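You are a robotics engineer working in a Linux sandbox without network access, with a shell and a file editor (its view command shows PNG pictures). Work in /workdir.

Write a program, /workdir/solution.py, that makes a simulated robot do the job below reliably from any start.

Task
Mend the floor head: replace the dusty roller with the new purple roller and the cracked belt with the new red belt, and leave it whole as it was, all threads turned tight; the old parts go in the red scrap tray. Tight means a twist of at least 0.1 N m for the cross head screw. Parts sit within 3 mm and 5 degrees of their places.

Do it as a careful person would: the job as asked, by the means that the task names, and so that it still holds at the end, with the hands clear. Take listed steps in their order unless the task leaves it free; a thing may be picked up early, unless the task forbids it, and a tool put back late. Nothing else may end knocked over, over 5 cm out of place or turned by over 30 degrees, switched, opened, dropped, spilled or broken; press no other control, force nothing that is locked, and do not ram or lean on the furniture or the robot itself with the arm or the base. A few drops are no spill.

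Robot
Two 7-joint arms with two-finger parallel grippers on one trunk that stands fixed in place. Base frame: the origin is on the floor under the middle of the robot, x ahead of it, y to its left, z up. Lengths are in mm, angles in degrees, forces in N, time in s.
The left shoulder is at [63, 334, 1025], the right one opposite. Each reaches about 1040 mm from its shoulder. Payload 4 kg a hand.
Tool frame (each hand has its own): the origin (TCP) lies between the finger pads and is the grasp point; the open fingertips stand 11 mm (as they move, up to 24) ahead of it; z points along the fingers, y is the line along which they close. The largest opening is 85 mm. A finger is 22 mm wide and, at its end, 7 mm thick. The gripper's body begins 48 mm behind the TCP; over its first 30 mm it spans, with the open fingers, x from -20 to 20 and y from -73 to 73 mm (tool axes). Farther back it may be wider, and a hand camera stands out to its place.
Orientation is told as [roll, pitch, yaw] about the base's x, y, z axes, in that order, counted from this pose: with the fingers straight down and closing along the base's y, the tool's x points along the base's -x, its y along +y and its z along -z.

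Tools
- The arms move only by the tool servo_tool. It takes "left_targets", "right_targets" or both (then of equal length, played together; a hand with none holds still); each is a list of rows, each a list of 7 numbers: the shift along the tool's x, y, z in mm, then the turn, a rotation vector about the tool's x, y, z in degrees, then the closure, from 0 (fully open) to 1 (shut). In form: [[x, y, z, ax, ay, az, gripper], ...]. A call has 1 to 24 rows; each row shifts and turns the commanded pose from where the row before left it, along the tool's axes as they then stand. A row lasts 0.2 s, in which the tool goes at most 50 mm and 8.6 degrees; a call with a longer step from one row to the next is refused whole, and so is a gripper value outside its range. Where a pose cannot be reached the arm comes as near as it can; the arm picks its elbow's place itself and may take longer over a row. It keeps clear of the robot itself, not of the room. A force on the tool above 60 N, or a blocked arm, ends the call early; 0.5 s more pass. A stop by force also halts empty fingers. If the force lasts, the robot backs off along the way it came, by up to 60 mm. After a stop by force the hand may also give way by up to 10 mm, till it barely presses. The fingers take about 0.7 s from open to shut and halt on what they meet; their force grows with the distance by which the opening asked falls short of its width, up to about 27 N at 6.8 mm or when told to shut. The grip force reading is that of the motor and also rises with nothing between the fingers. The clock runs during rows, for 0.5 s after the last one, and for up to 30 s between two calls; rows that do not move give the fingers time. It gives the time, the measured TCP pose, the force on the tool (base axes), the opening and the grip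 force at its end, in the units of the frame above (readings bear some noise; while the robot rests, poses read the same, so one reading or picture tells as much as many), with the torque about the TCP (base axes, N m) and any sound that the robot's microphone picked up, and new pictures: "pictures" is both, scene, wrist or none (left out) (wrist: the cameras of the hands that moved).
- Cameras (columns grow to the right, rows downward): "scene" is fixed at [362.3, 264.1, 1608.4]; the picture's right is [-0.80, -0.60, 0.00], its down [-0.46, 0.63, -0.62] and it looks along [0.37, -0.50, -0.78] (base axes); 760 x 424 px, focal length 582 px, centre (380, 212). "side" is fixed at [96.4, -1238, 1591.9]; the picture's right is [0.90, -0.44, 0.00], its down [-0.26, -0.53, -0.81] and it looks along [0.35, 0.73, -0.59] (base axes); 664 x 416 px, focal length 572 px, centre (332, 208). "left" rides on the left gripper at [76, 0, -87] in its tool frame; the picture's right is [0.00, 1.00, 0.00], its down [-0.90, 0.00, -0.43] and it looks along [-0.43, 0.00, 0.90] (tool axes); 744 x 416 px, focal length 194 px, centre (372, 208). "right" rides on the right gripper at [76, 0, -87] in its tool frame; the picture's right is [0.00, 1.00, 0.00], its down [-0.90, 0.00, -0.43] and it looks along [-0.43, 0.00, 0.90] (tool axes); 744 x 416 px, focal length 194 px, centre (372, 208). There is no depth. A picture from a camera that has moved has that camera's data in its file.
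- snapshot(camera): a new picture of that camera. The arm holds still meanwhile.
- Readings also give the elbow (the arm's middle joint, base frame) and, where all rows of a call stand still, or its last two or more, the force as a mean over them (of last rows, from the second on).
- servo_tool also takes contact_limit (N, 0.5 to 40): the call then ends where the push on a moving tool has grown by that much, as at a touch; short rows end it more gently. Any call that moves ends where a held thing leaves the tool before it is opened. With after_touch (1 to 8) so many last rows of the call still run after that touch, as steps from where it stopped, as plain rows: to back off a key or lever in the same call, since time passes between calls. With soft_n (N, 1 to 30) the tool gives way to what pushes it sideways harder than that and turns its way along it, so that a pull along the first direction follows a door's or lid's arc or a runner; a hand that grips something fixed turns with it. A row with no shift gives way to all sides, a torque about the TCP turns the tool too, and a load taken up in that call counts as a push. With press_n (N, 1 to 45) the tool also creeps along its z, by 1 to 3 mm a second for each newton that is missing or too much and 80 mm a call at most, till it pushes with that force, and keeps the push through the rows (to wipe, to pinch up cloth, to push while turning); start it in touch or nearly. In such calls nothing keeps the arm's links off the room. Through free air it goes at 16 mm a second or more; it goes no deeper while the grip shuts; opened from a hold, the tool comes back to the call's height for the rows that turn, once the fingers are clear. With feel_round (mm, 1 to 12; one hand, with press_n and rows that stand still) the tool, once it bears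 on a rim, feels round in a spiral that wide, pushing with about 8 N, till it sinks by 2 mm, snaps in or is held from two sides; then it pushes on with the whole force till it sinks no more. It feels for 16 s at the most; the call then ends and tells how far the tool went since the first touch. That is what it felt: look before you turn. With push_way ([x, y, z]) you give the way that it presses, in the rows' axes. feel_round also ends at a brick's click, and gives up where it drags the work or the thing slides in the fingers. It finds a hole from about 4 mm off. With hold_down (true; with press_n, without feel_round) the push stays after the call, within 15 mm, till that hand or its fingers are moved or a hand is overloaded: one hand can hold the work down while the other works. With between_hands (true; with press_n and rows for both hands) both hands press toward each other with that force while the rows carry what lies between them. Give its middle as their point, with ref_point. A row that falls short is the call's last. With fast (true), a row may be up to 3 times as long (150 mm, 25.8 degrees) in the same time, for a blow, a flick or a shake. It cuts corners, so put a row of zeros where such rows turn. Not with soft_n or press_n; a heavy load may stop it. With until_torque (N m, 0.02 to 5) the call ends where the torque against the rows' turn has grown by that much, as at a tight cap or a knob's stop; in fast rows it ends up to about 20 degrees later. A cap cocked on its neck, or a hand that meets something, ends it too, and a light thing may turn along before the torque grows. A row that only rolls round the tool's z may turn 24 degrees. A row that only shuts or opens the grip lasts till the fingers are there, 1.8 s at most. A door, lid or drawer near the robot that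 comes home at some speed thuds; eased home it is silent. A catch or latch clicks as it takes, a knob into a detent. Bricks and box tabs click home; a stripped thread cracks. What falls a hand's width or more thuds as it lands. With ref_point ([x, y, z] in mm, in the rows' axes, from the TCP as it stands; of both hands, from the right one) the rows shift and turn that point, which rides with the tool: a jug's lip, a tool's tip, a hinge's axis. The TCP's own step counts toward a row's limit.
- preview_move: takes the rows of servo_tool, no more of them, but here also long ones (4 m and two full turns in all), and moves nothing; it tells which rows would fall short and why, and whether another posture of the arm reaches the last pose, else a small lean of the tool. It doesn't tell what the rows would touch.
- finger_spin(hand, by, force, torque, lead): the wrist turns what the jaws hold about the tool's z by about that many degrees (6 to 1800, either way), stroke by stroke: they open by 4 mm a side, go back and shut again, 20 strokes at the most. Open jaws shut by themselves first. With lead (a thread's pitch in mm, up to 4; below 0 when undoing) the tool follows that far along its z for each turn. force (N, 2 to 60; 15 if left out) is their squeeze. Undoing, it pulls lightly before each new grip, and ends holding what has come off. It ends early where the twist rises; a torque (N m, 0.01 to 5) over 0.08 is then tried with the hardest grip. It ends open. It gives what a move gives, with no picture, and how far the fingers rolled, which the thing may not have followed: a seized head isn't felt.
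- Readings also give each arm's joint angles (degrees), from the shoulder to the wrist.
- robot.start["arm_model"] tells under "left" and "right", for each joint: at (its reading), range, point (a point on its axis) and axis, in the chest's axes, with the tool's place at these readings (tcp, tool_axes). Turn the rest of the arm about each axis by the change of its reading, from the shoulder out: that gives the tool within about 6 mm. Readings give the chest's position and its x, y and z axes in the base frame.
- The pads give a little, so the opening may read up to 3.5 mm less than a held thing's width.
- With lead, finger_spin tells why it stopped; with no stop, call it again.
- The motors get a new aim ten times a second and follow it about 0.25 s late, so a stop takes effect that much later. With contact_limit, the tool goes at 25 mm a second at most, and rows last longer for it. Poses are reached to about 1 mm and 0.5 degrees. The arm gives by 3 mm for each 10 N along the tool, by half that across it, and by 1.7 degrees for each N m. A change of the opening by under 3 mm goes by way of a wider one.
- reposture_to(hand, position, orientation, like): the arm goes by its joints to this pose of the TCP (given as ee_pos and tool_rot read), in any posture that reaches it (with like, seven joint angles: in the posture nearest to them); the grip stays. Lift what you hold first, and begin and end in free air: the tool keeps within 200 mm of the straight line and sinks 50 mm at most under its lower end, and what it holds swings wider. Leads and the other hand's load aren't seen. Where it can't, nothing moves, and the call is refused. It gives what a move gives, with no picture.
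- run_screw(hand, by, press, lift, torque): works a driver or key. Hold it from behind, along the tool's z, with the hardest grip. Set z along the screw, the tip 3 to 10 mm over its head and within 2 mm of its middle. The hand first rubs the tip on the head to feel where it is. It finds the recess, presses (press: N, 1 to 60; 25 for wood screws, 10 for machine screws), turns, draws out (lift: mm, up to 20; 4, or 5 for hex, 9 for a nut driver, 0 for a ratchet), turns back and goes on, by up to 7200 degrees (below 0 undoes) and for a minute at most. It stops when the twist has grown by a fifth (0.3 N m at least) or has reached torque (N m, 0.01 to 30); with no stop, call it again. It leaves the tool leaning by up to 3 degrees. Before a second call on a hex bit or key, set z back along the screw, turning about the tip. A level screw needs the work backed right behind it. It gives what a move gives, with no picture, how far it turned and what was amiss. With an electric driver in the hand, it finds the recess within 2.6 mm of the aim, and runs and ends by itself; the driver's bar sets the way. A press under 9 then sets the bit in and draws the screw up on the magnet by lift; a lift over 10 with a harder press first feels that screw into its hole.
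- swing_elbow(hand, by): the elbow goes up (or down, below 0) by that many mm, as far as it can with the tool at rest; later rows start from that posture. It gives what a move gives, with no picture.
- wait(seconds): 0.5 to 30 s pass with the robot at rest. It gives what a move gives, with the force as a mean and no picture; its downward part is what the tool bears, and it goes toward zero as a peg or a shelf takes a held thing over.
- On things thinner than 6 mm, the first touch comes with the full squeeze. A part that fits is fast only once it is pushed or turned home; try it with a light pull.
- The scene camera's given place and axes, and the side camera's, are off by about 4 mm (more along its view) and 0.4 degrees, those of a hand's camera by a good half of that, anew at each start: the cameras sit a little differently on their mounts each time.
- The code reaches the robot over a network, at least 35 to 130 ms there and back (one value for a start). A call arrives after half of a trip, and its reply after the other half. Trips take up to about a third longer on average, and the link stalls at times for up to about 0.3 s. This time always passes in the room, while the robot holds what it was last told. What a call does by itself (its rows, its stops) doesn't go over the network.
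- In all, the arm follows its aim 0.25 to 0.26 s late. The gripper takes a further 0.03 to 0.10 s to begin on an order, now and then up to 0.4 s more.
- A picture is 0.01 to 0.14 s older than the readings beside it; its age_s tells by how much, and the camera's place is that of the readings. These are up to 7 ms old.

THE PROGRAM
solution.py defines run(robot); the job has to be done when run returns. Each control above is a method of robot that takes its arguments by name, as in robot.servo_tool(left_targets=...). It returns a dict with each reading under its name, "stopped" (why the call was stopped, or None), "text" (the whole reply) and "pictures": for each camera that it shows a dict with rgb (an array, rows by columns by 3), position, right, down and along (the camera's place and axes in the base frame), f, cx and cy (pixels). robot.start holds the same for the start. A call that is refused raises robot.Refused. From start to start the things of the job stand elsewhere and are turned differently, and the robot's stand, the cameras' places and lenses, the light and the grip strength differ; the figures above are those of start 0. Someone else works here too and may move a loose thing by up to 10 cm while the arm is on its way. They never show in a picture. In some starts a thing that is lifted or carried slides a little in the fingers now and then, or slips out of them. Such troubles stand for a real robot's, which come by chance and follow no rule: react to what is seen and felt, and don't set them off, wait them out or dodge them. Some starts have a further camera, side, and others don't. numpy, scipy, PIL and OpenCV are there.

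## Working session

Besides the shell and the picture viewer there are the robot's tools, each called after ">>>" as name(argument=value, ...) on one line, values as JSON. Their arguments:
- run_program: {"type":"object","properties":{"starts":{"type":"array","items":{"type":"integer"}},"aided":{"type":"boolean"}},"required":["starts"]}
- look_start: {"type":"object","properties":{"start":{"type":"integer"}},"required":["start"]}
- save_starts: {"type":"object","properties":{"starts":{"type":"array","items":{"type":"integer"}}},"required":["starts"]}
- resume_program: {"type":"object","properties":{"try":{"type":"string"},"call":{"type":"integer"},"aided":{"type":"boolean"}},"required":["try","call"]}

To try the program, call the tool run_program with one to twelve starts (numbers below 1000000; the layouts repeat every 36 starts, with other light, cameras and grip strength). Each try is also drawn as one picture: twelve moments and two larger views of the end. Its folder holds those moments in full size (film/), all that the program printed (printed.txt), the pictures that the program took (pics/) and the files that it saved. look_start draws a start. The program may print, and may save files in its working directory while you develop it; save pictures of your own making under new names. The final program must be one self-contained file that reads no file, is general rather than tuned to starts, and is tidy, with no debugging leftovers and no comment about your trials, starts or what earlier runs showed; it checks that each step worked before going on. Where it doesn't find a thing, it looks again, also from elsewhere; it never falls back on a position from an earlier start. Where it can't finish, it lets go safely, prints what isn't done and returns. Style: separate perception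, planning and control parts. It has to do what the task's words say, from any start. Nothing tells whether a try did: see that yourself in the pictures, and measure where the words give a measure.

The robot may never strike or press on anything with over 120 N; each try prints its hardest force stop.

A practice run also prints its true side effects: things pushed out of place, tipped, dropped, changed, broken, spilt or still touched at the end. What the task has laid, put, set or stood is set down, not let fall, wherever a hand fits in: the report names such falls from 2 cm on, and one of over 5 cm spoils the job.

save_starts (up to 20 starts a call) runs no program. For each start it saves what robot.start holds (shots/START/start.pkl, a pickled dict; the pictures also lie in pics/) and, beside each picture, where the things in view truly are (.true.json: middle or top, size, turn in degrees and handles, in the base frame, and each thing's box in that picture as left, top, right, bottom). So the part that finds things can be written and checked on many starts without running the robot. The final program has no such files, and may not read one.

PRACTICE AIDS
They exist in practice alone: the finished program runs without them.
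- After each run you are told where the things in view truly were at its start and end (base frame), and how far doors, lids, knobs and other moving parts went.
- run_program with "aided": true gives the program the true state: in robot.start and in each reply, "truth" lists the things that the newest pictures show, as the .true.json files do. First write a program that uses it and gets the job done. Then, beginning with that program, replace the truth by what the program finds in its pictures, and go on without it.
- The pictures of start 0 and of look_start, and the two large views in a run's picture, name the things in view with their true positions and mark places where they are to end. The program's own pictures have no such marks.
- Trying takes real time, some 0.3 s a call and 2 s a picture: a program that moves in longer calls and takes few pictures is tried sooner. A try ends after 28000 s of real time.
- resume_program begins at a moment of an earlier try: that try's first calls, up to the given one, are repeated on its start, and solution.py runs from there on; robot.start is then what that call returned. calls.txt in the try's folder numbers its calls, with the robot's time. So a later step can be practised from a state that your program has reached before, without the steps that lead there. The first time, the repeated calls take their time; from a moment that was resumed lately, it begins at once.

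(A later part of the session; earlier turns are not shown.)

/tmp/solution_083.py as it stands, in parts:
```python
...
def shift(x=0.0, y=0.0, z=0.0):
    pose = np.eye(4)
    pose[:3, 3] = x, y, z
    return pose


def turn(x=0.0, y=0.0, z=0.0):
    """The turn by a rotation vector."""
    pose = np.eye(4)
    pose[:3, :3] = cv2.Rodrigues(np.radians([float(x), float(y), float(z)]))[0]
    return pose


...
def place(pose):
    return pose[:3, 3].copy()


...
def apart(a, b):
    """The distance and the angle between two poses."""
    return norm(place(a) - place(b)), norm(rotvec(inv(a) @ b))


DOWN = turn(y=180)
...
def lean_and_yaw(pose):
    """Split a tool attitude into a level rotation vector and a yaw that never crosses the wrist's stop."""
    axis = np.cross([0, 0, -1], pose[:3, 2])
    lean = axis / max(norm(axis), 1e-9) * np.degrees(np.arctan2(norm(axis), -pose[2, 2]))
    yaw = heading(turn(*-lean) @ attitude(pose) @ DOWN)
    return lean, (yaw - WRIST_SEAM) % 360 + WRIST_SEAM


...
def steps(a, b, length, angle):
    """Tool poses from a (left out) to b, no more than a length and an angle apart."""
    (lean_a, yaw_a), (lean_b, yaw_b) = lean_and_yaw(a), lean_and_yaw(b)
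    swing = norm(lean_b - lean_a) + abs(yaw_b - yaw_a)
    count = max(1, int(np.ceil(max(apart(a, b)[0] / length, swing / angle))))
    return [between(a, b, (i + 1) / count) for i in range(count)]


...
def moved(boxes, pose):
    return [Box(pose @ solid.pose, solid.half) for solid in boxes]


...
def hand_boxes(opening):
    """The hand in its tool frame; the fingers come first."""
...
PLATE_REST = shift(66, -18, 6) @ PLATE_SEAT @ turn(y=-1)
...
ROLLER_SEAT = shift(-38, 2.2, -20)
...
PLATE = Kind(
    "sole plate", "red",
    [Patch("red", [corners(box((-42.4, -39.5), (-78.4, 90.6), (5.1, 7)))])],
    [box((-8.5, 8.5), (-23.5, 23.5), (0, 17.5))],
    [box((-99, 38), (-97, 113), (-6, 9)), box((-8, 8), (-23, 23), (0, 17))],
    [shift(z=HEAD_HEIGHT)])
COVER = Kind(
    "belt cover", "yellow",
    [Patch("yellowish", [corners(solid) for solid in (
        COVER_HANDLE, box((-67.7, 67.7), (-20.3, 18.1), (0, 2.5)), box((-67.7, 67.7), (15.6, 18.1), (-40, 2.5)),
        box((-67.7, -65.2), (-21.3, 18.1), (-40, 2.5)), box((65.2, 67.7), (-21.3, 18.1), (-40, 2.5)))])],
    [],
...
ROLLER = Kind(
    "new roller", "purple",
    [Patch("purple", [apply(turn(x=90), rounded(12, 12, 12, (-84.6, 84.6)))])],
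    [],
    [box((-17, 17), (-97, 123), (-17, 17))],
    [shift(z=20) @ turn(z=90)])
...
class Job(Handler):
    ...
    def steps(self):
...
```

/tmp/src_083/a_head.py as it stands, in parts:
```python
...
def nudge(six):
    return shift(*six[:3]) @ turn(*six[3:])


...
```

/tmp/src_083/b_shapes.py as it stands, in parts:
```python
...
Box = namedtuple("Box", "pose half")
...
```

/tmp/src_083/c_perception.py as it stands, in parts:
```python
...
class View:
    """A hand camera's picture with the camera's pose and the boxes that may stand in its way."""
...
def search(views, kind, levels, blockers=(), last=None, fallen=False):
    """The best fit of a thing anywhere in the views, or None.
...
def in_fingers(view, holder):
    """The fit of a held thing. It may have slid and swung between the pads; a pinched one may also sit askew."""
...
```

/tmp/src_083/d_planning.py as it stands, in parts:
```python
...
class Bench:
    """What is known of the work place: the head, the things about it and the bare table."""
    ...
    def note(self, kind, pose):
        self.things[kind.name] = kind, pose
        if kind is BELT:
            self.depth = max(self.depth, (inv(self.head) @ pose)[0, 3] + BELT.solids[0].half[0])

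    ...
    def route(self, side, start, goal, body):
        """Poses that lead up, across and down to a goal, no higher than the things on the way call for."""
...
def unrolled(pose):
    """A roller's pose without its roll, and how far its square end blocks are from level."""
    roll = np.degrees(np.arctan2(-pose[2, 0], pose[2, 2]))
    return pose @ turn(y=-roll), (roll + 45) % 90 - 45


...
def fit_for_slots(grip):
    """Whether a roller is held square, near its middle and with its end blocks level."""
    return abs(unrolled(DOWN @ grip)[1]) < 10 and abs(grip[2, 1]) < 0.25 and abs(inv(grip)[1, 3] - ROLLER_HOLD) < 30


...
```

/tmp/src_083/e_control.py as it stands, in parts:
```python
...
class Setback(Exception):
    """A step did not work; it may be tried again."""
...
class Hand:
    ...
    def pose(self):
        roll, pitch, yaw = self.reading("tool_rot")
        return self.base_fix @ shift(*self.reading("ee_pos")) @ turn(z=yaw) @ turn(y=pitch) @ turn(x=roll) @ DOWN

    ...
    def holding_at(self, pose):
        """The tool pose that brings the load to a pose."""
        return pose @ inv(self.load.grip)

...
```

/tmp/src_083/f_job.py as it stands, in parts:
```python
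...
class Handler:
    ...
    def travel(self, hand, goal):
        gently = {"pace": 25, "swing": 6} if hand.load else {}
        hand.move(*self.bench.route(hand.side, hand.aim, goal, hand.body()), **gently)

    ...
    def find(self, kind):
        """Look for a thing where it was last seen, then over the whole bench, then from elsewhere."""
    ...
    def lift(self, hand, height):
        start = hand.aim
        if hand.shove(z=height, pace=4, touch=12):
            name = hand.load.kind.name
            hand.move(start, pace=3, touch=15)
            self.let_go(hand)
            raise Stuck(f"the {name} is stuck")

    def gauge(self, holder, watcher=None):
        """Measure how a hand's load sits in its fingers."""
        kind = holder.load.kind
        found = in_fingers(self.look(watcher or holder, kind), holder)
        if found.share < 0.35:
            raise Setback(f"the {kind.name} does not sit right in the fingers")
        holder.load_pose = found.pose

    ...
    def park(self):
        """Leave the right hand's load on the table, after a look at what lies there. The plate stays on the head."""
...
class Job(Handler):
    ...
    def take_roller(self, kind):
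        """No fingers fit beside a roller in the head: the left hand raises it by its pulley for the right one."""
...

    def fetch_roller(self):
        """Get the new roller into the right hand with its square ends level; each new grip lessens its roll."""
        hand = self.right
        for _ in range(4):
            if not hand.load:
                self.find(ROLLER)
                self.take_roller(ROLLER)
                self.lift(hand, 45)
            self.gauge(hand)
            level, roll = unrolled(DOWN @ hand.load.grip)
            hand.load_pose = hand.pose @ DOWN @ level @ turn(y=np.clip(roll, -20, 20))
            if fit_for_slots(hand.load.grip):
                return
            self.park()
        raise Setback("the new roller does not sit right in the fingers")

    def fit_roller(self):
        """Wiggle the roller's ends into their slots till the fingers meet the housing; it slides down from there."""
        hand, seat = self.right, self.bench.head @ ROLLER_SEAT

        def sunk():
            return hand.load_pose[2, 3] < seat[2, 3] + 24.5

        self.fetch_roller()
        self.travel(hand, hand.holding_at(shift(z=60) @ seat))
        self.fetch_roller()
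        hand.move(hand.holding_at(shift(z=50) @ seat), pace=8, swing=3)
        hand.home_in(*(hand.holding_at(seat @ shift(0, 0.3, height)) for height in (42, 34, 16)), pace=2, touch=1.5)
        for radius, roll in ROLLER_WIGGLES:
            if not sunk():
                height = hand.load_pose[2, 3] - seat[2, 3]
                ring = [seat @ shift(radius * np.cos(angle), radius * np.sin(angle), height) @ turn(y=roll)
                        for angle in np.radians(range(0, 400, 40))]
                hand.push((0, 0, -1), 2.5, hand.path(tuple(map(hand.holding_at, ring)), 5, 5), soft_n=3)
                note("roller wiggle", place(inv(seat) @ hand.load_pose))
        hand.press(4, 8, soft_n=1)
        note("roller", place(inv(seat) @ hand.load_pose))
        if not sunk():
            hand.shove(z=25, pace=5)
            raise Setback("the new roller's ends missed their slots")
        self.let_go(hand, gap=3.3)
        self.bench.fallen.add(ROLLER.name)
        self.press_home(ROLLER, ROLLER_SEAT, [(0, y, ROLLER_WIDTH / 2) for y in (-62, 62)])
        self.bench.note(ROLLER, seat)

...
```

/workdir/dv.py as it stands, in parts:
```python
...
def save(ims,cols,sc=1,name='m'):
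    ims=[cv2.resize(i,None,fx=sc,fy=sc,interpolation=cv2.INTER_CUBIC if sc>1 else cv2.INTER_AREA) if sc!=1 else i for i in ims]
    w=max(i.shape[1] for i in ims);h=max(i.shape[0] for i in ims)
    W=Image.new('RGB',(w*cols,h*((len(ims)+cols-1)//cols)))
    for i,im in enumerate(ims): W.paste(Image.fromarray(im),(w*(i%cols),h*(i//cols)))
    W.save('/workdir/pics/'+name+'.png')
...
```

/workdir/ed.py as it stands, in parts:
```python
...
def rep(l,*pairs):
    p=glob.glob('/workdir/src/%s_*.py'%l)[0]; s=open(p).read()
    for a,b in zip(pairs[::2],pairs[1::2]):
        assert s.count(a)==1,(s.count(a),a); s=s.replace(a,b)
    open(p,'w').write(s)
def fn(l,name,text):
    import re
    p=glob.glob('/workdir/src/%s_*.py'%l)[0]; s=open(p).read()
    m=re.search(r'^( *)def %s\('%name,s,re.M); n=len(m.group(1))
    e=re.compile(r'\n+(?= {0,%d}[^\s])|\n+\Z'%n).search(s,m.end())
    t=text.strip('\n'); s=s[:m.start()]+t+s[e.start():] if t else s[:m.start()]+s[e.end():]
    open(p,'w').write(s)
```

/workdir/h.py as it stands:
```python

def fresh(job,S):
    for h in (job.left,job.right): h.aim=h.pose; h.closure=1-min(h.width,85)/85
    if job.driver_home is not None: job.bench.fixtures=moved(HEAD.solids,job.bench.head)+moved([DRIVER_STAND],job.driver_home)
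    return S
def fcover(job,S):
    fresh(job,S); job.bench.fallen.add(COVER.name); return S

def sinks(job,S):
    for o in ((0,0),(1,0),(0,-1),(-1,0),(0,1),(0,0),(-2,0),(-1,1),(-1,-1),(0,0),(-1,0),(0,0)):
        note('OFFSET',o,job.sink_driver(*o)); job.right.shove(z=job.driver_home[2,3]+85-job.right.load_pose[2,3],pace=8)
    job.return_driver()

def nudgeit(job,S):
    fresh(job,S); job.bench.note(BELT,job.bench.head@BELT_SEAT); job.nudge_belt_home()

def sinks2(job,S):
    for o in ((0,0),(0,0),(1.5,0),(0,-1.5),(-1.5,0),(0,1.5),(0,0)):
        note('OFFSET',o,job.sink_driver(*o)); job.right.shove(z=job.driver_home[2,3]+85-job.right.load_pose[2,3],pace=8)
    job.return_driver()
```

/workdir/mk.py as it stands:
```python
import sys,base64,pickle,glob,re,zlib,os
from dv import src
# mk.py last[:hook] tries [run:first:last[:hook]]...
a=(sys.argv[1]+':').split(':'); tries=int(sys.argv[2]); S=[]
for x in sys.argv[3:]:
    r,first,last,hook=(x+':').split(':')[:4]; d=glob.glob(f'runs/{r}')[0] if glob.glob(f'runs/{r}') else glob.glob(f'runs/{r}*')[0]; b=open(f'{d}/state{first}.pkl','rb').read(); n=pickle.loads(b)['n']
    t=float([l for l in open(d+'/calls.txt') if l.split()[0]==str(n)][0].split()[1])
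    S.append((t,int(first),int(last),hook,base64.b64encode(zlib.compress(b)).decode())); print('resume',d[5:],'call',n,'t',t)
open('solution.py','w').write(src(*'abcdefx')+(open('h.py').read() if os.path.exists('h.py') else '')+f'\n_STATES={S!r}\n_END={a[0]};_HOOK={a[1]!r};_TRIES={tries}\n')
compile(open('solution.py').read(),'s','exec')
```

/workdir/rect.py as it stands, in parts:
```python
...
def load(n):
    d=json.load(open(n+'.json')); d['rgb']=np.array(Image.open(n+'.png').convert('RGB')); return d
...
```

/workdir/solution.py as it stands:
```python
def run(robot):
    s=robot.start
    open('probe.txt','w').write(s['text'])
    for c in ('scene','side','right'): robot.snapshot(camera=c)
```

```bash
cd /workdir && cat runs/084_start200/probe.txt | grep -v "^left\|^right\|^chest" | cut -c1-300; cat > /tmp/t.py <<'EOF'
import json, numpy as np, types
from PIL import Image
exec(open('/tmp/solution_083.py').read())
np.set_printoptions(precision=1,suppress=True,linewidth=160)
def pic(n):
    j=json.load(open(f'/workdir/runs/083_start200/pics/{n}_right.json')); j['rgb']=np.array(Image.open(f'/workdir/runs/083_start200/pics/{n}_right.png').convert('RGB')); return j
j=pic(322)
C=np.array([j['right'],j['down'],j['along']]).T; T=np.array([[0,1,0],[-.9,0,-.43],[-.43,0,.9]]).T; T/=norm(T,axis=0)
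tool=np.eye(4); tool[:3,:3]=Rotation.from_matrix(C@T.T).as_matrix(); tool[:3,3]=np.array(j['position'])-tool[:3,:3]@[76,0,-87]
print(place(tool),lean_and_yaw(tool))
b=Bench(shift(685,-268,780)); b.note(PLATE,b.head@PLATE_REST); b.note(COVER,shift(603,68,760)@turn(z=-30))
roller=shift(646,-43,782)@turn(z=89)
grip=inv(tool)@roller
level,roll=unrolled(DOWN@grip); grip=DOWN@level
seat=b.head@ROLLER_SEAT; goal=shift(z=60)@seat@inv(grip)
body=hand_boxes(30)+moved(ROLLER.solids,grip)
r=b.route('right',tool,goal,body)
for p in r: print(place(p),lean_and_yaw(p))
P=[q for a,c in zip([tool]+r,r) if max(apart(a,c))>.01 for q in steps(a,c,25,6)]
print(len(P),[ (place(q).round().tolist(),round(lean_and_yaw(q)[1])) for q in P[20:26]])
EOF
python /tmp/t.py; sed -n 1,32p src/d_planning.py
```

```text
t: 542.2
[635.  -49.4 801.3] (array([16.1,  0.6,  0. ]), np.float64(179.2568026326954))
[635.  -49.4 860. ] (array([16.1,  0.6,  0. ]), np.float64(179.2568026326954))
[ 646.  -254.9  860. ] (array([0.8, 0. , 0. ]), np.float64(90.14069244803666))
[ 646.  -254.9  840.4] (array([0.8, 0. , 0. ]), np.float64(90.14069244803666))
22 [([646.0, -255.0, 860.0], 90), ([646.0, -255.0, 840.0], 90)]
# ======================================================================================
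# Planning
# ======================================================================================

# tool is the tool's pose in the thing's frame; cost ranks grasps that are equally clear.
# cant is the angle by which the pads meet the thing askew, and by which they then set it straight.
Grasp = namedtuple("Grasp", "tool opening width cost cant", defaults=[0])

SHOULDERS = {"left": np.array([60.0, 330.0, 1025.0]), "right": np.array([60.0, -330.0, 1025.0])}
WRIST = np.array([0.0, 0.0, -309.5])
ARM_LENGTH = 728.0
CELL = 3.0
MAP_CORNER = np.array([-190.0, -420.0])
MAP_CELLS = (145, 300)
CLUTTER_HEIGHT = 22.0
PLATE_HOLD = 29.5
ROLLER_HOLD = 9.0
BELT_HOLD = (10, -9.5)
BELT_WORKSPACE = box((-68, 68), (101, 145), (-60, 0))


def overreach(side, tool):
    return max(norm(apply(tool, WRIST) - SHOULDERS[side]) - ARM_LENGTH, 0.0)


def eased(side, tool):
    """A tool pose, leant towards the shoulder if the arm is too short for it."""
    axis = np.cross(SHOULDERS[side] - apply(tool, WRIST), tool[:3, 2])
    angle = 1.1 * np.degrees(overreach(side, tool) / norm(WRIST))
    return shift(*place(tool)) @ turn(*axis * angle / norm(axis)) @ attitude(tool)
```

```bash
cd /workdir && for n in 244 252 254 259 265 267 269 271 281 283 287 294; do echo $n $(python -c "import json;j=json.load(open('runs/083_start200/pics/${n}_right.json'));print(j['position'],j['right'])"); done; python - <<'EOF'
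from PIL import Image, ImageDraw
d='/workdir/runs/083_start200/pics/'
ns=[259,265,267,269,287,294]
W,H=496,277
im=Image.new('RGB',(W*3,H*2))
for i,n in enumerate(ns):
    p=Image.open(d+f'{n}_right.png').resize((W,H)); ImageDraw.Draw(p).text((5,5),str(n),fill='yellow'); im.paste(p,(i%3*W,i//3*H))
im.save('/tmp/m.png')
EOF
```

```text
244 [577.4, -590.9, 890.0] [-0.0003, 1.0, -0.0009]
252 [585.1, -103.1, 947.8] [-0.6198, 0.7847, -0.009]
254 [588.5, 3.2, 947.1] [-0.7322, 0.681, -0.0094]
259 [670.1, -72.6, 917.8] [-0.4742, -0.8801, -0.0251]
265 [671.4, -70.5, 888.8] [-0.4744, -0.88, -0.0249]
267 [641.8, -335.5, 922.6] [-0.9998, -0.0009, -0.024]
269 [577.7, 0.1, 948.1] [-0.7372, 0.6757, -0.0088]
271 [542.0, 74.5, 950.0] [-0.8168, 0.5761, -0.0301]
281 [618.4, -38.6, 949.7] [-0.6799, 0.7332, -0.0141]
283 [616.1, -145.1, 948.9] [-0.5522, 0.8336, -0.0103]
287 [667.5, -104.6, 917.9] [0.0052, -0.9945, -0.1052]
294 [666.2, -97.0, 888.9] [0.0041, -0.9945, -0.1053]
```

View /tmp/m.png

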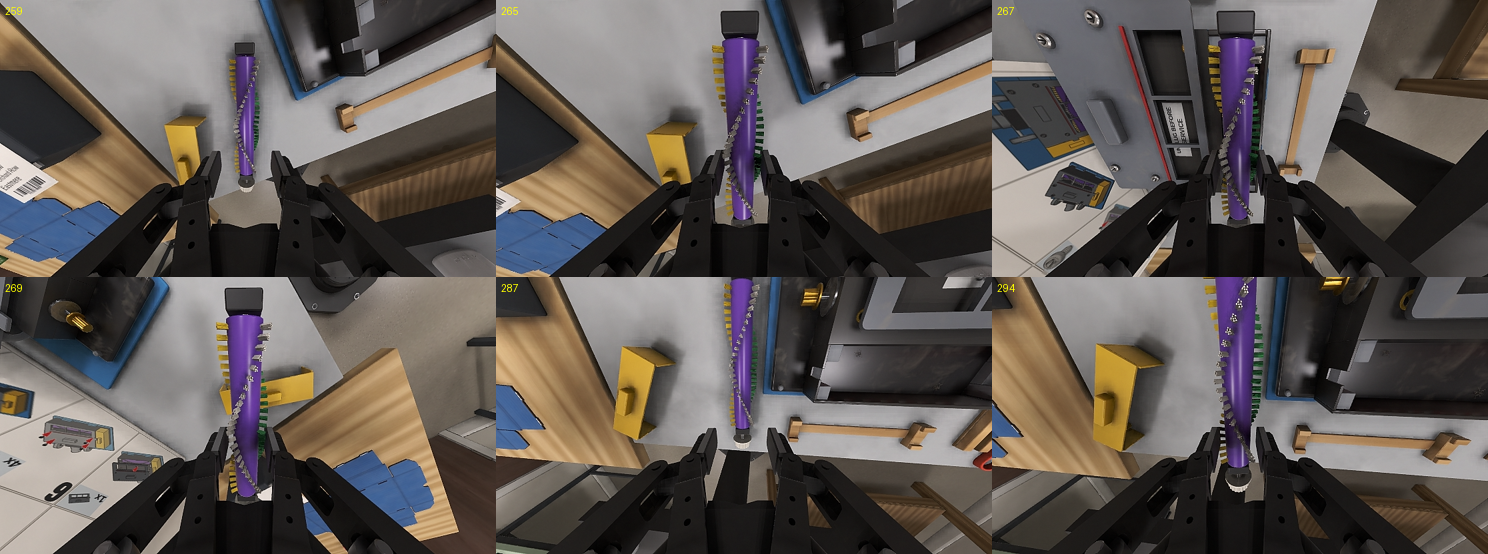

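```bash
cd /workdir && grep -n "^class View" -A22 src/c_perception.py; grep -n "^def rolled" -A28 src/c_perception.py; grep -n -i "bristle" src/b_shapes.py; cat > /tmp/t2.py <<'EOF'
exec(open('/tmp/t.py').read().split("j=pic(322)")[0])
def toolof(j):
    C=np.array([j['right'],j['down'],j['along']]).T; T=np.array([[0,1,0],[-.9,0,-.43],[-.43,0,.9]]).T; T/=norm(T,axis=0)
    tool=np.eye(4); tool[:3,:3]=Rotation.from_matrix(C@T.T).as_matrix(); tool[:3,3]=np.array(j['position'])-tool[:3,:3]@[76,0,-87]; return tool
class H:
    mount_fix=base_fix=np.eye(4); pinching=False
grip=inv(shift(y=9)@turn(z=90)@DOWN@shift(z=-18.5))
for n in (265,267,269,322):
    j=pic(n); h=H(); h.pose=toolof(j); h.aim=h.pose; h.load=Load(ROLLER,grip,30); h.load_pose=h.pose@grip
    v=View(j,h,[Box(s.pose,s.half+1.5) for s in moved(hand_boxes(26)[:10],h.pose)])
    f=in_fingers(v,h); g=inv(h.pose)@f.pose; level,roll=unrolled(DOWN@g); g2=DOWN@level@turn(y=np.clip(roll,-20,20))
    print(n,f[1:],'roll',roll,np.degrees(np.arctan2(-(DOWN@g)[2,0],(DOWN@g)[2,2])),'pitch',g2[2,1],'hold',inv(g2)[1,3],fit_for_slots(g2))
EOF
python /tmp/t2.py
```

```text
17:class View:
18-    """A hand camera's picture with the camera's pose and the boxes that may stand in its way."""
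19-
20-    def __init__(self, picture, hand, blockers):
21-        rgb = picture["rgb"].astype(np.float32)
22-        self.told = np.eye(4)
23-        self.told[:3] = np.column_stack([picture[key] for key in ("right", "down", "along", "position")])
24-        self.focal, self.centre = picture["f"], np.array([picture["cx"], picture["cy"]]) - 0.5
25-        self.size = np.array(rgb.shape[1::-1])
26-        self.hand, self.tool, self.blockers = hand, hand.pose, blockers
27-        bright = rgb.max(2)
28-        greys = rgb[(np.ptp(rgb, axis=2) < 0.25 * bright) & (bright > 60) & (bright < 250)]
29-        cast = np.median(greys / greys.mean(1, keepdims=True), axis=0) if len(greys) else np.ones(3, np.float32)
30-        self.rgb = cv2.GaussianBlur(rgb / cast, (0, 0), 0.6)
31-        self.layers = {}
32-
33-    @property
34-    def camera(self):
35-        return self.hand.base_fix @ self.told @ self.hand.mount_fix
36-
37-    def layer(self, colour):
38-        """The colour's contrast picture and its mask."""
39-        if colour not in self.layers:
265:def rolled(views, pose, flips=(0, 180)):
266-    """Turn a fitted roller end for end and about its axis till its bristle rows match."""
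267-    def match(candidate):
268-        return sum(bristle_match(view, candidate) for view in views)
269-
270-    pose = max((pose @ turn(z=flip) @ turn(y=roll) for flip in flips for roll in range(0, 360, 4)), key=match)
271-    return max((pose @ turn(y=roll) for roll in np.arange(-4, 4.1, 0.5)), key=match)
272-
273-
274-def toppled(views, pose, blockers):
275-    """The cover is nearly square across: of all ways to turn it within its outline, take the cleanest fit."""
276-    middle = shift(0, -2, -19)
277-    poses = [pose @ middle @ turn(x=side) @ turn(z=end) @ inv(middle) for side in range(0, 360, 90) for end in (0, 180)]
278-    fits = (fit(views, COVER, each, freedoms(COVER, each, True), blockers) for each in poses)
279-    return max(fits, key=lambda found: merit(found) * found.share ** 4).pose
280-
281-
282-def aimed_by_bit(view, pose):
283-    """Swing the held driver's pose about its grip till the bit is where it shows against the yellow cover."""
284-    along, across = np.meshgrid(np.arange(-20, 24, 0.1), np.arange(-8, 8.1, 0.2), indexing="ij")
285-    rgb = sample(view.rgb, view.project(apply(pose, DRIVER_TIP + np.dstack([along, across, 0 * along]))))
286-    yellow = (rgb[..., 1] - rgb[..., 2]) / (rgb[..., 1] + 1)
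287-    steel = yellow < 0.6 * np.percentile(yellow, 70)
288-    widths = steel.sum(1)
289-    full = np.median(widths[-50:])
290-    narrow = np.flatnonzero(widths < 9)
291-    if not 15 < full < 50 or not len(narrow):
292-        return None
293-    x, y = along[narrow[-1], 0] - BIT_POINT, across[narrow[-1]:][steel[narrow[-1]:]].mean()
66:def bristle_tufts(row):
265 (0.7299270072992701, 200) roll 2.0000000031589167 2.0000000031589167 pitch 0.02490547431417321 hold 10.825127343282308 True
267 (0.6654545454545454, 183) roll 0.50000000255028 0.5000000025502784 pitch 0.0228660066532621 hold 11.059669353525585 True
269 (0.6240875912408759, 171) roll 2.0000000028979343 2.000000002897938 pitch 0.024283509044608357 hold 11.011354042137343 True
322 (0.7675276752767528, 208) roll -2.9999999972598417 -2.9999999972598435 pitch 0.03139830619587341 hold 11.290847630312353 True
```

```bash
cd /workdir && grep -n "^def bristle_match" -A20 src/c_perception.py; grep -n "^def merit" -A6 src/c_perception.py; cat > /tmp/t3.py <<'EOF'
exec(open('/tmp/t2.py').read().split("for n in")[0])
rng=np.random.default_rng(0); g0=grip
for k in range(16):
    grip=g0; mf=nudge(np.r_[rng.normal(0,1.3,3),rng.normal(0,.2,3)]); out=[]
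    for n in (265,267):
        j=pic(n); h=H(); h.mount_fix=mf; h.pose=toolof(j); h.aim=h.pose; h.load=Load(ROLLER,grip,30); h.load_pose=h.pose@grip
        v=View(j,h,[Box(s.pose,s.half+1.5) for s in moved(hand_boxes(24)[:10],h.pose)])
        f=in_fingers(v,h); g=inv(h.pose)@f.pose; level,roll=unrolled(DOWN@g); grip=DOWN@level@turn(y=np.clip(roll,-20,20))
        out.append('%.2f %d roll %.1f pitch %.2f hold %.1f z %.1f %s'%(*f[1:],roll,grip[2,1],inv(grip)[1,3],inv(grip)[2,3],fit_for_slots(grip)))
    print(' | '.join(out))
EOF
python /tmp/t3.py; grep -h "^GAUGE new roller" runs/072_start110/log.txt | cut -c1-170
```

```text
247:def bristle_match(view, pose):
248-    """How well the roller's bristle rows lie on their colours and break up the purple of its body."""
249-    eye = apply(inv(pose), place(view.camera))[::2]
250-    purple = view.layer("purple")[0]
251-    body = np.percentile(sample(purple, view.project(apply(pose, bristle_tufts(0) * [0, 1, 0]))), 70) + 1
252-    match = 0.0
253-    for row, colour in enumerate((None, "yellow", "green")):
254-        tufts = bristle_tufts(row)
255-        rays = (eye - tufts[:, ::2]) / norm(eye - tufts[:, ::2], axis=1, keepdims=True)
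256-        in_line = np.abs(tufts[:, 0] * rays[:, 1] - tufts[:, 2] * rays[:, 0]) < 11
257-        in_front = (tufts[:, ::2] * rays).sum(1) > 0
258-        shown, pixels = view.shows(apply(pose, tufts)), view.project(apply(pose, tufts))
259-        match += 2 * (0.6 - np.clip(sample(purple, pixels).ravel() / body, 0, 1))[shown & in_line & in_front].sum()
260-        if colour:
261-            match += (sample(view.layer(colour)[1], pixels).ravel() - 0.5)[shown & (in_front | ~in_line)].sum()
262-    return match
263-
264-
265-def rolled(views, pose, flips=(0, 180)):
266-    """Turn a fitted roller end for end and about its axis till its bristle rows match."""
267-    def match(candidate):
167:def merit(found):
168-    return found.count * found.share ** 2
169-
170-
171-def convincing(found):
172-    return found is not None and found.share > 0.5 and found.count > 50
173-
0.74 198 roll 0.5 pitch 0.02 hold 10.7 z 18.1 True | 0.67 179 roll 1.0 pitch 0.02 hold 10.9 z 18.2 True
0.69 160 roll 3.0 pitch 0.01 hold 10.0 z 14.8 True | 0.63 145 roll -5.5 pitch -0.02 hold 10.3 z 12.9 True
0.68 154 roll 1.5 pitch 0.02 hold 11.6 z 15.4 True | 0.71 160 roll -3.0 pitch -0.01 hold 12.1 z 13.2 True
0.71 182 roll 1.0 pitch 0.02 hold 10.3 z 16.4 True | 0.64 163 roll -3.0 pitch 0.00 hold 10.6 z 15.4 True
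0.72 173 roll 3.0 pitch 0.02 hold 11.0 z 15.8 True | 0.62 149 roll -3.0 pitch 0.00 hold 11.2 z 14.7 True
0.71 173 roll 1.5 pitch 0.03 hold 11.4 z 17.3 True | 0.72 177 roll 1.0 pitch 0.03 hold 11.5 z 17.3 True
0.69 170 roll 3.0 pitch 0.03 hold 11.1 z 18.8 True | 0.72 179 roll 3.0 pitch 0.03 hold 11.2 z 18.8 True
0.70 166 roll 3.5 pitch 0.02 hold 9.8 z 16.8 True | 0.62 147 roll 2.0 pitch 0.02 hold 9.9 z 16.9 True
0.68 158 roll 3.5 pitch 0.01 hold 9.0 z 15.8 True | 0.57 132 roll -3.0 pitch -0.01 hold 9.2 z 14.5 True
0.71 170 roll 0.5 pitch 0.03 hold 10.3 z 17.6 True | 0.75 179 roll 2.0 pitch 0.03 hold 10.5 z 17.7 True
0.72 189 roll 2.0 pitch 0.03 hold 10.9 z 19.7 True | 0.69 182 roll 0.5 pitch 0.02 hold 11.2 z 19.8 True
0.70 164 roll 2.0 pitch 0.00 hold 8.5 z 15.8 True | 0.58 136 roll -2.5 pitch -0.01 hold 8.8 z 14.7 True
0.72 181 roll 1.0 pitch 0.02 hold 10.2 z 19.3 True | 0.65 164 roll 1.5 pitch 0.02 hold 10.4 z 19.5 True
0.69 161 roll 0.0 pitch -0.00 hold 8.5 z 14.6 True | 0.71 160 roll -10.0 pitch -0.04 hold 9.0 z 11.9 False
0.68 163 roll 3.0 pitch 0.03 hold 10.3 z 18.1 True | 0.73 175 roll 3.0 pitch 0.03 hold 10.4 z 18.0 True
0.72 167 roll 1.0 pitch 0.01 hold 9.3 z 14.9 True | 0.69 159 roll 0.5 pitch 0.00 hold 9.5 z 14.4 True
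GAUGE new roller [665.6 -51.9 782.2] [-67.2 -52.  -80.9] d [ -0. -30.   1.] [ -3.  -75.    2.3] 0.36 56 | T 
GAUGE new roller [667.6 -28.1 782.5] [ 27.5 -27.7  87.8] d [0.1 1.  0.5] [-0.4 -1.   0.1] 0.65 175 | T 
GAUGE new roller [660.8  -8.3 784.4] [-49.9 -49.  -78.6] d [1.3 0.7 0.1] [-0.1  5.   1.1] 0.53 141 | T 
GAUGE new roller [ 648.5 -254.5  818.7] [ -0.2 -96.2   0.3] d [-0.  -0.8  0.2] [ -0.2 -96.    0.2] 0.57 154 | T 
```

```bash
cd /workdir && cat > /tmp/e.py <<'EOF'
from ed import *
fn('f','fetch_roller','''
    def roller_sits_right(self):
        """Measure how the new roller sits in the fingers; tell whether that suits its slots."""
        hand = self.right
        self.gauge(hand)
        level, roll = unrolled(DOWN @ hand.load.grip)
        hand.load_pose = hand.pose @ DOWN @ level @ turn(y=np.clip(roll, -20, 20))
        return fit_for_slots(hand.load.grip)

    def fetch_roller(self, above):
        """Bring the new roller over its place with its square ends level; each new grip lessens its roll."""
        hand = self.right
        for _ in range(4):
            if not hand.load:
                self.find(ROLLER)
                self.take_roller(ROLLER)
                self.lift(hand, 45)
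            if self.roller_sits_right():
                self.travel(hand, hand.holding_at(above))
                if self.roller_sits_right():
                    return
            self.park()
        raise Setback("the new roller does not sit right in the fingers")
''')
rep('f','''        self.fetch_roller()
        self.travel(hand, hand.holding_at(shift(z=60) @ seat))
        self.fetch_roller()
''','''        self.fetch_roller(shift(z=60) @ seat)
''')
EOF
PYTHONPATH=. python /tmp/e.py && cat >> h.py <<'EOF'

def unfit(job,S):
    f=job.roller_sits_right; c=itertools.count(1)
    job.roller_sits_right=lambda: f() and next(c)!=2
    return S
EOF
for r in runs/077_* runs/078_*; do echo -n "${r:5} $(grep -m1 '^SPOT new roller' $r/log.txt | cut -c16-40); "; done; echo; grep -n "hand\.move(\|right\.move(\|left\.move(\|taker\.move(\|giver\.move(" src/f_job.py | cut -c1-130
```

```text
077_start100  [ 551.4 -298.4  742.5] [; 077_start101  [ 552.5 -247.   743. ] [; 077_start168  [ 552.5 -248.2  742.1] [; 077_start76  [ 552.6 -248.5  742.8] [; 077_start78  [ 553.1 -248.8  742.4] [; 077_start81  [ 553.2 -249.3  742.7] [; 077_start85  [ 550.6 -297.4  743.2] [; 077_start86  [ 552.  -248.9  742.4] [; 077_start93  [ 552.4 -247.9  742.6] [; 077_start94  [ 552.9 -248.7  742.8] [; 077_start98  [ 551.7 -248.7  742.3] [; 077_start99  [ 552.6 -247.1  742.7] [; 078_start102  [ 550.9 -297.3  742.4] [; 078_start103  [ 552.9 -247.1  743.3] [; 078_start104  [ 550.8 -248.6  743.7] [; 078_start105  [ 550.4 -247.8  742.2] [; 078_start106  [ 550.6 -297.8  742.7] [; 078_start107  [ 552.8 -248.5  742.4] [; 078_start115  [ 551.  -248.4  742.3] [; 078_start116  [ 551.3 -248.   742.7] [; 078_start118  [675.1 -68.3 737.9] [-4.; 078_start123  [719.1 -45.7 738.5] [-1.; 078_start160  [ 551.2 -248.8  743.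 ] [; 078_start163  [ 553.2 -248.1  742. ] [; 
47:        hand.move(*self.bench.route(hand.side, hand.aim, goal, hand.body()), **gently)
64:            self.right.move(raised("right", self.right.aim, stop[2, 3]), stop,
142:            hand.move(hand.aim @ shift(z=-1), settle=0)
157:            hand.move(start, pace=3, touch=15)
173:        hand.move(eased(hand.side, hand.aim @ shift(z=-back)), pace=12)
183:        touched = hand.move(shift(z=-10 - 30 * insist) @ target, pace=3, touch=2)
235:                    hand.move(eased(hand.side, hand.aim @ shift(z=-50)), pace=5, touch=15)
339:        self.left.move(far, near, opening=0)
340:        self.left.move(home, pace=2, touch=4, settle=0)
342:        self.left.move(far, REST["left"])
412:            hand.move(shift(z=-2 - heights[-1]) @ hand.pose, pace=4, touch=2 * len(heights) + 1)
440:        if hand.move(*map(hand.holding_at, way), pace=5, touch=4):
503:        hand.move(fingertip_at(112, -12, 25), pace=3, touch=4)
504:        hand.move(fingertip_at(116, -12, 25), fingertip_at(116, -12), pace=2, swing=3, touch=15)
505:        hand.move(fingertip_at(116, -33), pace=3, touch=15)
506:        hand.move(fingertip_at(114, -33), opening=0)
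508:        hand.move(fingertip_at(128, -33), pace=2, touch=15)
542:            if left.move(shift(z=12) @ left.aim, lifted, pace=3, touch=25):
544:            right.move(hold @ shift(z=-60))
549:            right.move(hold @ shift(z=-60), opening=45)
550:            left.move(pulley, pace=3, touch=10)
554:        left.move(left.aim @ shift(z=-70), pace=15)
591:                hand.move(shift(z=40) @ top)
592:                hand.move(shift(z=-8) @ top, pace=4, touch=force)
594:                hand.move(shift(z=40) @ top, settle=0)
631:        hand.move(hand.holding_at(shift(z=50) @ seat), pace=8, swing=3)
674:        taker.move(tool @ shift(z=-45))
679:        giver.move(giver.aim @ shift(z=-30), giver.aim @ shift(z=-130), pace=20)
729:                hand.move(beside, shift(z=45) @ beside, pace=8)
737:        hand.move(hand.holding_at(seat @ shift(y=17)), pace=4, touch=4)
757:        hand.move(tools[0], swing=3)
```

```bash
cd /workdir && python mk.py 14 7 078_start118:7:8:unfit 078_start123:7:8:unfit 077_start76:7:8:unfit 2>/dev/null; python - <<'EOF'
import glob,json,re
o=[]
for d in sorted(glob.glob('/workdir/shots/*'),key=lambda s:int(s.split('/')[-1])):
    for f in glob.glob(d+'/**/*.true.json',recursive=True):
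        m=re.search(r'purple roller.*?\[([-\d., ]+)\]',json.dumps(json.load(open(f))))
        if m:
            if not m.group(1).startswith('552'): o.append(d.split('/')[-1]+':'+m.group(1))
            break
print(o)
EOF
```

```text
resume 078_start118 call 216 t 417.7
resume 078_start123 call 215 t 426.3
resume 077_start76 call 209 t 399.8
['0:513.0, -279.0, 738.0', '2:694.0, -57.0, 738.0', '10:674.0, -68.0, 738.0', '15:717.0, -46.0, 738.0', '20:604.0, -30.0, 738.0', '36:513.0, -279.0, 738.0', '38:694.0, -57.0, 738.0']
```

>>> resume_program(try="078_start118", call=216)

```text
start 118: the program crashed; ended at 418 s after 0 calls; force stops 0; side effects: none; picture: runs/086_start118/film.png
truly, at the start (base frame, mm): purple roller middle [674.0, -68.0, 738.0], turned 6.0 degrees; red belt middle [584.0, -435.0, 741.0], turned -90.0 degrees; yellow belt cover middle [685.0, -146.0, 767.0], turned -90.0 degrees; grey sole plate middle [685.0, -263.0, 786.0], turned -90.0 degrees; dusty roller middle [647.0, -253.0, 760.0], turned -90.0 degrees; scrap top [658.0, -570.0, 724.0], turned -90.0 degrees; yellow bristle strip middle [610.0, -725.0, 785.0], turned -90.0 degrees; electric cross screwdriver middle [829.0, -460.0, 879.0], turned -90.0 degrees; red scrap tray middle [658.0, -570.0, 732.0], turned -90.0 degrees; green bristle strip middle [660.0, -725.0, 785.0], turned -90.0 degrees
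truly, at the end (base frame, mm): purple roller middle [674.0, -68.0, 738.0], turned 6.0 degrees; red belt middle [584.0, -435.0, 741.0], turned -90.0 degrees; yellow belt cover middle [634.0, 28.0, 747.0], turned -90.0 degrees; grey sole plate middle [750.0, -282.0, 792.0], turned -90.0 degrees; dusty roller middle [657.0, -584.0, 742.0], turned 0.0 degrees; cracked belt middle [659.0, -544.0, 737.0], turned -90.0 degrees; scrap top [658.0, -570.0, 724.0], turned -90.0 degrees; red scrap tray middle [658.0, -570.0, 732.0], turned -90.0 degrees; green bristle strip middle [660.0, -725.0, 785.0], turned -90.0 degrees; green bristle strip middle [710.0, -725.0, 785.0], turned -90.0 degrees; yellow bristle strip middle [610.0, -725.0, 785.0], turned -90.0 degrees; yellow bristle strip middle [760.0, -725.0, 785.0], turned -90.0 degrees; electric cross screwdriver shaft middle [828.0, -460.0, 775.0], turned to 11527.6 degrees (shut 0.0, open 360.0); electric cross screwdriver middle [830.0, -460.0, 879.0], turned -90.0 degrees; blue mailer right front ear middle [477.0, 461.0, 721.0], turned to -0.0 degrees (shut 90.0, open 0.0); blue mailer right wall top middle [560.0, 415.0, 721.0], turned to 0.0 degrees (shut 90.0, open 0.0)
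truly, parts that move: blue mailer right front ear turns from 90 (shut) to 0 (open) degrees: -0 at the start, -0 to -0 on the way, -0 at the end; blue mailer right wall top turns from 90 (shut) to 0 (open) degrees: 0 at the start, 0 to 0 on the way, 0 at the end; blue mailer right inner wall turns from 90 (shut) to 0 (open) degrees: 0 at the start, 0 to 0 on the way, 0 at the end; blue mailer right outer wall turns from 90 (shut) to 0 (open) degrees: -0 at the start, -0 to -0 on the way, -0 at the end; blue mailer front wall turns from 90 (shut) to 0 (open) degrees: 0 at the start, 0 to 0 on the way, 0 at the end; blue mailer right back ear turns from 90 (shut) to 0 (open) degrees: 0 at the start, 0 to 0 on the way, 0 at the end; electric cross screwdriver shaft turns from 0 (shut) to 360 (open) degrees: 0 at the start, 0 to 11527.6 on the way, 11527.6 at the end; blue mailer back wall turns from 90 (shut) to 0 (open) degrees: -0 at the start, -0 to -0 on the way, -0 at the end
Traceback (most recent call last):
  File "solution.py", line 2045, in run
    _pk.dump(_state(job),open('state%d.pkl'%i,'wb')); note('STEP',i,name,'call',_D['n'],'t',job.link.reply['t'],'real %.0f'%(_tm.time()-t0))
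    ~~~~~~~~^^^^^^^^^^^^^^^^^^^^^^^^^^^^^^^^^^^^^^^^
AttributeError: Can't get local object 'unfit.<locals>.<lambda>'
```

>>> resume_program(try="078_start123", call=215)

```text
start 123: the program crashed; ended at 426 s after 0 calls; force stops 0; side effects: none; picture: runs/087_start123/film.png
truly, at the start (base frame, mm): purple roller middle [717.0, -46.0, 738.0], turned -3.0 degrees; red belt middle [582.0, -404.0, 724.0], turned -30.0 degrees; yellow belt cover middle [685.0, -146.0, 767.0], turned -90.0 degrees; grey sole plate middle [685.0, -263.0, 786.0], turned -90.0 degrees; dusty roller middle [647.0, -253.0, 760.0], turned -90.0 degrees; scrap top [658.0, -570.0, 724.0], turned -90.0 degrees; electric cross screwdriver middle [829.0, -460.0, 879.0], turned -90.0 degrees; red scrap tray middle [658.0, -570.0, 732.0], turned -90.0 degrees; yellow bristle strip middle [610.0, -725.0, 785.0], turned -90.0 degrees
truly, at the end (base frame, mm): purple roller middle [717.0, -46.0, 738.0], turned -3.0 degrees; red belt middle [582.0, -404.0, 724.0], turned -30.0 degrees; yellow belt cover middle [615.0, 50.0, 747.0], turned -90.0 degrees; grey sole plate middle [752.0, -282.0, 792.0], turned -90.0 degrees; dusty roller middle [658.0, -588.0, 743.0], turned 0.0 degrees; cracked belt middle [662.0, -546.0, 737.0], turned -90.0 degrees; scrap top [659.0, -573.0, 724.0], turned -90.0 degrees; red scrap tray middle [659.0, -573.0, 732.0], turned -90.0 degrees; green bristle strip middle [660.0, -725.0, 785.0], turned -90.0 degrees; green bristle strip middle [710.0, -725.0, 785.0], turned -90.0 degrees; yellow bristle strip middle [610.0, -725.0, 785.0], turned -90.0 degrees; yellow bristle strip middle [760.0, -725.0, 785.0], turned -90.0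 degrees; electric cross screwdriver middle [830.0, -460.0, 879.0], turned -90.0 degrees; blue mailer right front ear middle [476.0, 461.0, 721.0], turned to -0.0 degrees (shut 90.0, open 0.0); blue mailer right wall top middle [560.0, 415.0, 721.0], turned to 0.0 degrees (shut 90.0, open 0.0); blue mailer right inner wall middle [560.0, 381.0, 721.0], turned to 0.0 degrees (shut 90.0, open 0.0)
truly, parts that move: blue mailer right front ear turns from 90 (shut) to 0 (open) degrees: -0 at the start, -0 to -0 on the way, -0 at the end; blue mailer right wall top turns from 90 (shut) to 0 (open) degrees: 0 at the start, 0 to 0 on the way, 0 at the end; blue mailer right inner wall turns from 90 (shut) to 0 (open) degrees: 0 at the start, 0 to 0 on the way, 0 at the end; blue mailer right outer wall turns from 90 (shut) to 0 (open) degrees: -0 at the start, -0 to -0 on the way, -0 at the end; blue mailer front wall turns from 90 (shut) to 0 (open) degrees: 0 at the start, 0 to 0 on the way, 0 at the end; blue mailer right back ear turns from 90 (shut) to 0 (open) degrees: 0 at the start, 0 to 0 on the way, 0 at the end; blue mailer back wall turns from 90 (shut) to 0 (open) degrees: -0 at the start, -0 to -0 on the way, -0 at the end
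Traceback (most recent call last):
  File "solution.py", line 2045, in run
    _pk.dump(_state(job),open('state%d.pkl'%i,'wb')); note('STEP',i,name,'call',_D['n'],'t',job.link.reply['t'],'real %.0f'%(_tm.time()-t0))
    ~~~~~~~~^^^^^^^^^^^^^^^^^^^^^^^^^^^^^^^^^^^^^^^^
AttributeError: Can't get local object 'unfit.<locals>.<lambda>'
```

>>> resume_program(try="077_start76", call=209)

```text
start 76: the program crashed; ended at 400 s after 0 calls; force stops 0; side effects: none; picture: runs/088_start76/film.png
truly, at the start (base frame, mm): purple roller middle [552.0, -248.0, 743.0], turned -90.0 degrees; red belt middle [544.0, -407.0, 733.0], turned 82.0 degrees; yellow belt cover middle [685.0, -146.0, 767.0], turned -90.0 degrees; grey sole plate middle [685.0, -263.0, 786.0], turned -90.0 degrees; dusty roller middle [647.0, -253.0, 760.0], turned -90.0 degrees; scrap top [658.0, -570.0, 724.0], turned -90.0 degrees; yellow bristle strip middle [610.0, -725.0, 785.0], turned -90.0 degrees; green bristle strip middle [660.0, -725.0, 785.0], turned -90.0 degrees; red scrap tray middle [658.0, -570.0, 732.0], turned -90.0 degrees; green bristle strip middle [710.0, -725.0, 785.0], turned -90.0 degrees; electric cross screwdriver middle [829.0, -460.0, 879.0], turned -90.0 degrees; address label middle [713.0, 250.0, 795.0], turned -90.0 degrees; yellow bristle strip middle [760.0, -725.0, 785.0], turned -90.0 degrees; way bar (green end pushed in: it drives in; red: o middle [834.0, -460.0, 828.0], slid to -5.0 (shut -5.0, open 5.0); electric cross screwdriver shaft middle [828.0, -460.0, 775.0], turned to 0.0 degrees (shut 0.0, open 360.0); label feeder middle [761.0, 250.0, 757.0], turned -90.0 degrees
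truly, at the end (base frame, mm): purple roller middle [552.0, -248.0, 743.0], turned -90.0 degrees; red belt middle [544.0, -407.0, 733.0], turned 82.0 degrees; yellow belt cover middle [645.0, -42.0, 747.0], turned -90.0 degrees; grey sole plate middle [752.0, -280.0, 792.0], turned -90.0 degrees; dusty roller middle [661.0, -587.0, 742.0], turned 0.0 degrees; cracked belt middle [659.0, -546.0, 737.0], turned -90.0 degrees; scrap top [658.0, -572.0, 724.0], turned -90.0 degrees; red scrap tray middle [658.0, -572.0, 732.0], turned -90.0 degrees; green bristle strip middle [660.0, -725.0, 785.0], turned -90.0 degrees; green bristle strip middle [710.0, -725.0, 785.0], turned -90.0 degrees; yellow bristle strip middle [610.0, -725.0, 785.0], turned -90.0 degrees; yellow bristle strip middle [760.0, -725.0, 785.0], turned -90.0 degrees; electric cross screwdriver shaft middle [828.0, -460.0, 775.0], turned to 11586.3 degrees (shut 0.0, open 360.0); way bar (green end pushed in: it drives in; red: o middle [834.0, -460.0, 828.0], slid to -5.0 (shut -5.0, open 5.0); electric cross screwdriver middle [829.0, -460.0, 879.0], turned -90.0 degrees; blue mailer right front ear middle [477.0, 461.0, 721.0], turned to -0.0 degrees (shut 90.0, open 0.0)
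truly, parts that move: way bar (green end pushed in: it drives in; red: o slides from -5 (shut) to 5 (open) mm: -5 at the start, -5 to -5 on the way, -5 at the end; electric cross screwdriver shaft turns from 0 (shut) to 360 (open) degrees: 0 at the start, 0 to 11586.3 on the way, 11586.3 at the end; blue mailer right front ear turns from 90 (shut) to 0 (open) degrees: -0 at the start, -0 to -0 on the way, -0 at the end; blue mailer right wall top turns from 90 (shut) to 0 (open) degrees: 0 at the start, 0 to 0 on the way, 0 at the end; blue mailer right inner wall turns from 90 (shut) to 0 (open) degrees: 0 at the start, 0 to 0 on the way, 0 at the end; blue mailer right outer wall turns from 90 (shut) to 0 (open) degrees: -0 at the start, -0 to -0 on the way, -0 at the end; blue mailer front wall turns from 90 (shut) to 0 (open) degrees: 0 at the start, 0 to 0 on the way, 0 at the end; blue mailer right back ear turns from 90 (shut) to 0 (open) degrees: 0 at the start, 0 to 0 on the way, 0 at the end
Traceback (most recent call last):
  File "solution.py", line 2045, in run
    _pk.dump(_state(job),open('state%d.pkl'%i,'wb')); note('STEP',i,name,'call',_D['n'],'t',job.link.reply['t'],'real %.0f'%(_tm.time()-t0))
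    ~~~~~~~~^^^^^^^^^^^^^^^^^^^^^^^^^^^^^^^^^^^^^^^^
AttributeError: Can't get local object 'unfit.<locals>.<lambda>'
```

```bash
cd /workdir && for r in runs/08[678]_*; do echo == $r; grep "^GAUGE\|^SPOT new\|^SETB\|^roller\|^press\|^END" $r/log.txt | cut -c1-125; done
```

```text
== runs/086_start118
== runs/087_start123
== runs/088_start76grep: runs/086_start118/log.txt: No such file or directory
grep: runs/087_start123/log.txt: No such file or directory
grep: runs/088_start76/log.txt: No such file or directory
```

```bash
cd /workdir && sed -i 's/f=job.roller_sits_right; c=/f=Job.roller_sits_right; c=/; s/job.roller_sits_right=lambda: f() and/Job.roller_sits_right=lambda s: f(s) and/' h.py && python mk.py 14 7 078_start118:7:8:unfit 078_start123:7:8:unfit 077_start76:7:8:unfit 2>/dev/null
```

```text
resume 078_start118 call 216 t 417.7
resume 078_start123 call 215 t 426.3
resume 077_start76 call 209 t 399.8
```

>>> resume_program(try="078_start118", call=216)

```text
start 118: the program ran to its end; ended at 534 s after 60 calls; force stops 0; side effects: none; picture: runs/089_start118/film.png
truly, at the start (base frame, mm): purple roller middle [674.0, -68.0, 738.0], turned 6.0 degrees; red belt middle [584.0, -435.0, 741.0], turned -90.0 degrees; yellow belt cover middle [685.0, -146.0, 767.0], turned -90.0 degrees; grey sole plate middle [685.0, -263.0, 786.0], turned -90.0 degrees; dusty roller middle [647.0, -253.0, 760.0], turned -90.0 degrees; scrap top [658.0, -570.0, 724.0], turned -90.0 degrees; yellow bristle strip middle [610.0, -725.0, 785.0], turned -90.0 degrees; electric cross screwdriver middle [829.0, -460.0, 879.0], turned -90.0 degrees; red scrap tray middle [658.0, -570.0, 732.0], turned -90.0 degrees; green bristle strip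 middle [660.0, -725.0, 785.0], turned -90.0 degrees
truly, at the end (base frame, mm): purple roller middle [647.0, -253.0, 760.0], turned -90.0 degrees; red belt middle [584.0, -435.0, 741.0], turned -90.0 degrees; yellow belt cover middle [634.0, 28.0, 747.0], turned -90.0 degrees; grey sole plate middle [750.0, -282.0, 792.0], turned -90.0 degrees; cross head screw middle [759.0, -207.0, 787.0], turned 171.0 degrees; cross head screw middle [807.0, -223.0, 788.0], turned 19.0 degrees; dusty roller middle [657.0, -584.0, 742.0], turned 0.0 degrees; cracked belt middle [659.0, -544.0, 737.0], turned -90.0 degrees; scrap top [658.0, -570.0, 724.0], turned -90.0 degrees; leaflet middle [933.0, -155.0, 868.0], turned -90.0 degrees; electric cross screwdriver middle [830.0, -460.0, 879.0], turned -90.0 degrees; electric cross screwdriver shaft middle [828.0, -460.0, 775.0], turned to 11527.6 degrees (shut 0.0, open 360.0); blue mailer right front ear middle [477.0, 461.0, 721.0], turned to -0.0 degrees (shut 90.0, open 0.0); blue mailer right wall top middle [560.0, 415.0, 721.0], turned to 0.0 degrees (shut 90.0, open 0.0); blue mailer right inner wall middle [560.0, 381.0, 721.0], turned to 0.0 degrees (shut 90.0, open 0.0); blue mailer right outer wall middle [560.0, 450.0, 721.0], turned to -0.0 degrees (shut 90.0, open 0.0)
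truly, parts that move: electric cross screwdriver shaft turns from 0 (shut) to 360 (open) degrees: 11527.6 at the start, 11527.6 to 11527.6 on the way, 11527.6 at the end; blue mailer right front ear turns from 90 (shut) to 0 (open) degrees: -0 at the start, -0 to -0 on the way, -0 at the end; blue mailer right wall top turns from 90 (shut) to 0 (open) degrees: 0 at the start, 0 to 0 on the way, 0 at the end; blue mailer right inner wall turns from 90 (shut) to 0 (open) degrees: 0 at the start, 0 to 0 on the way, 0 at the end; blue mailer right outer wall turns from 90 (shut) to 0 (open) degrees: -0 at the start, -0 to -0 on the way, -0 at the end; blue mailer front wall turns from 90 (shut) to 0 (open) degrees: 0 at the start, 0 to 0 on the way, 0 at the end; blue mailer right back ear turns from 90 (shut) to 0 (open) degrees: 0 at the start, 0 to 0 on the way, 0 at the end
ok 0
```

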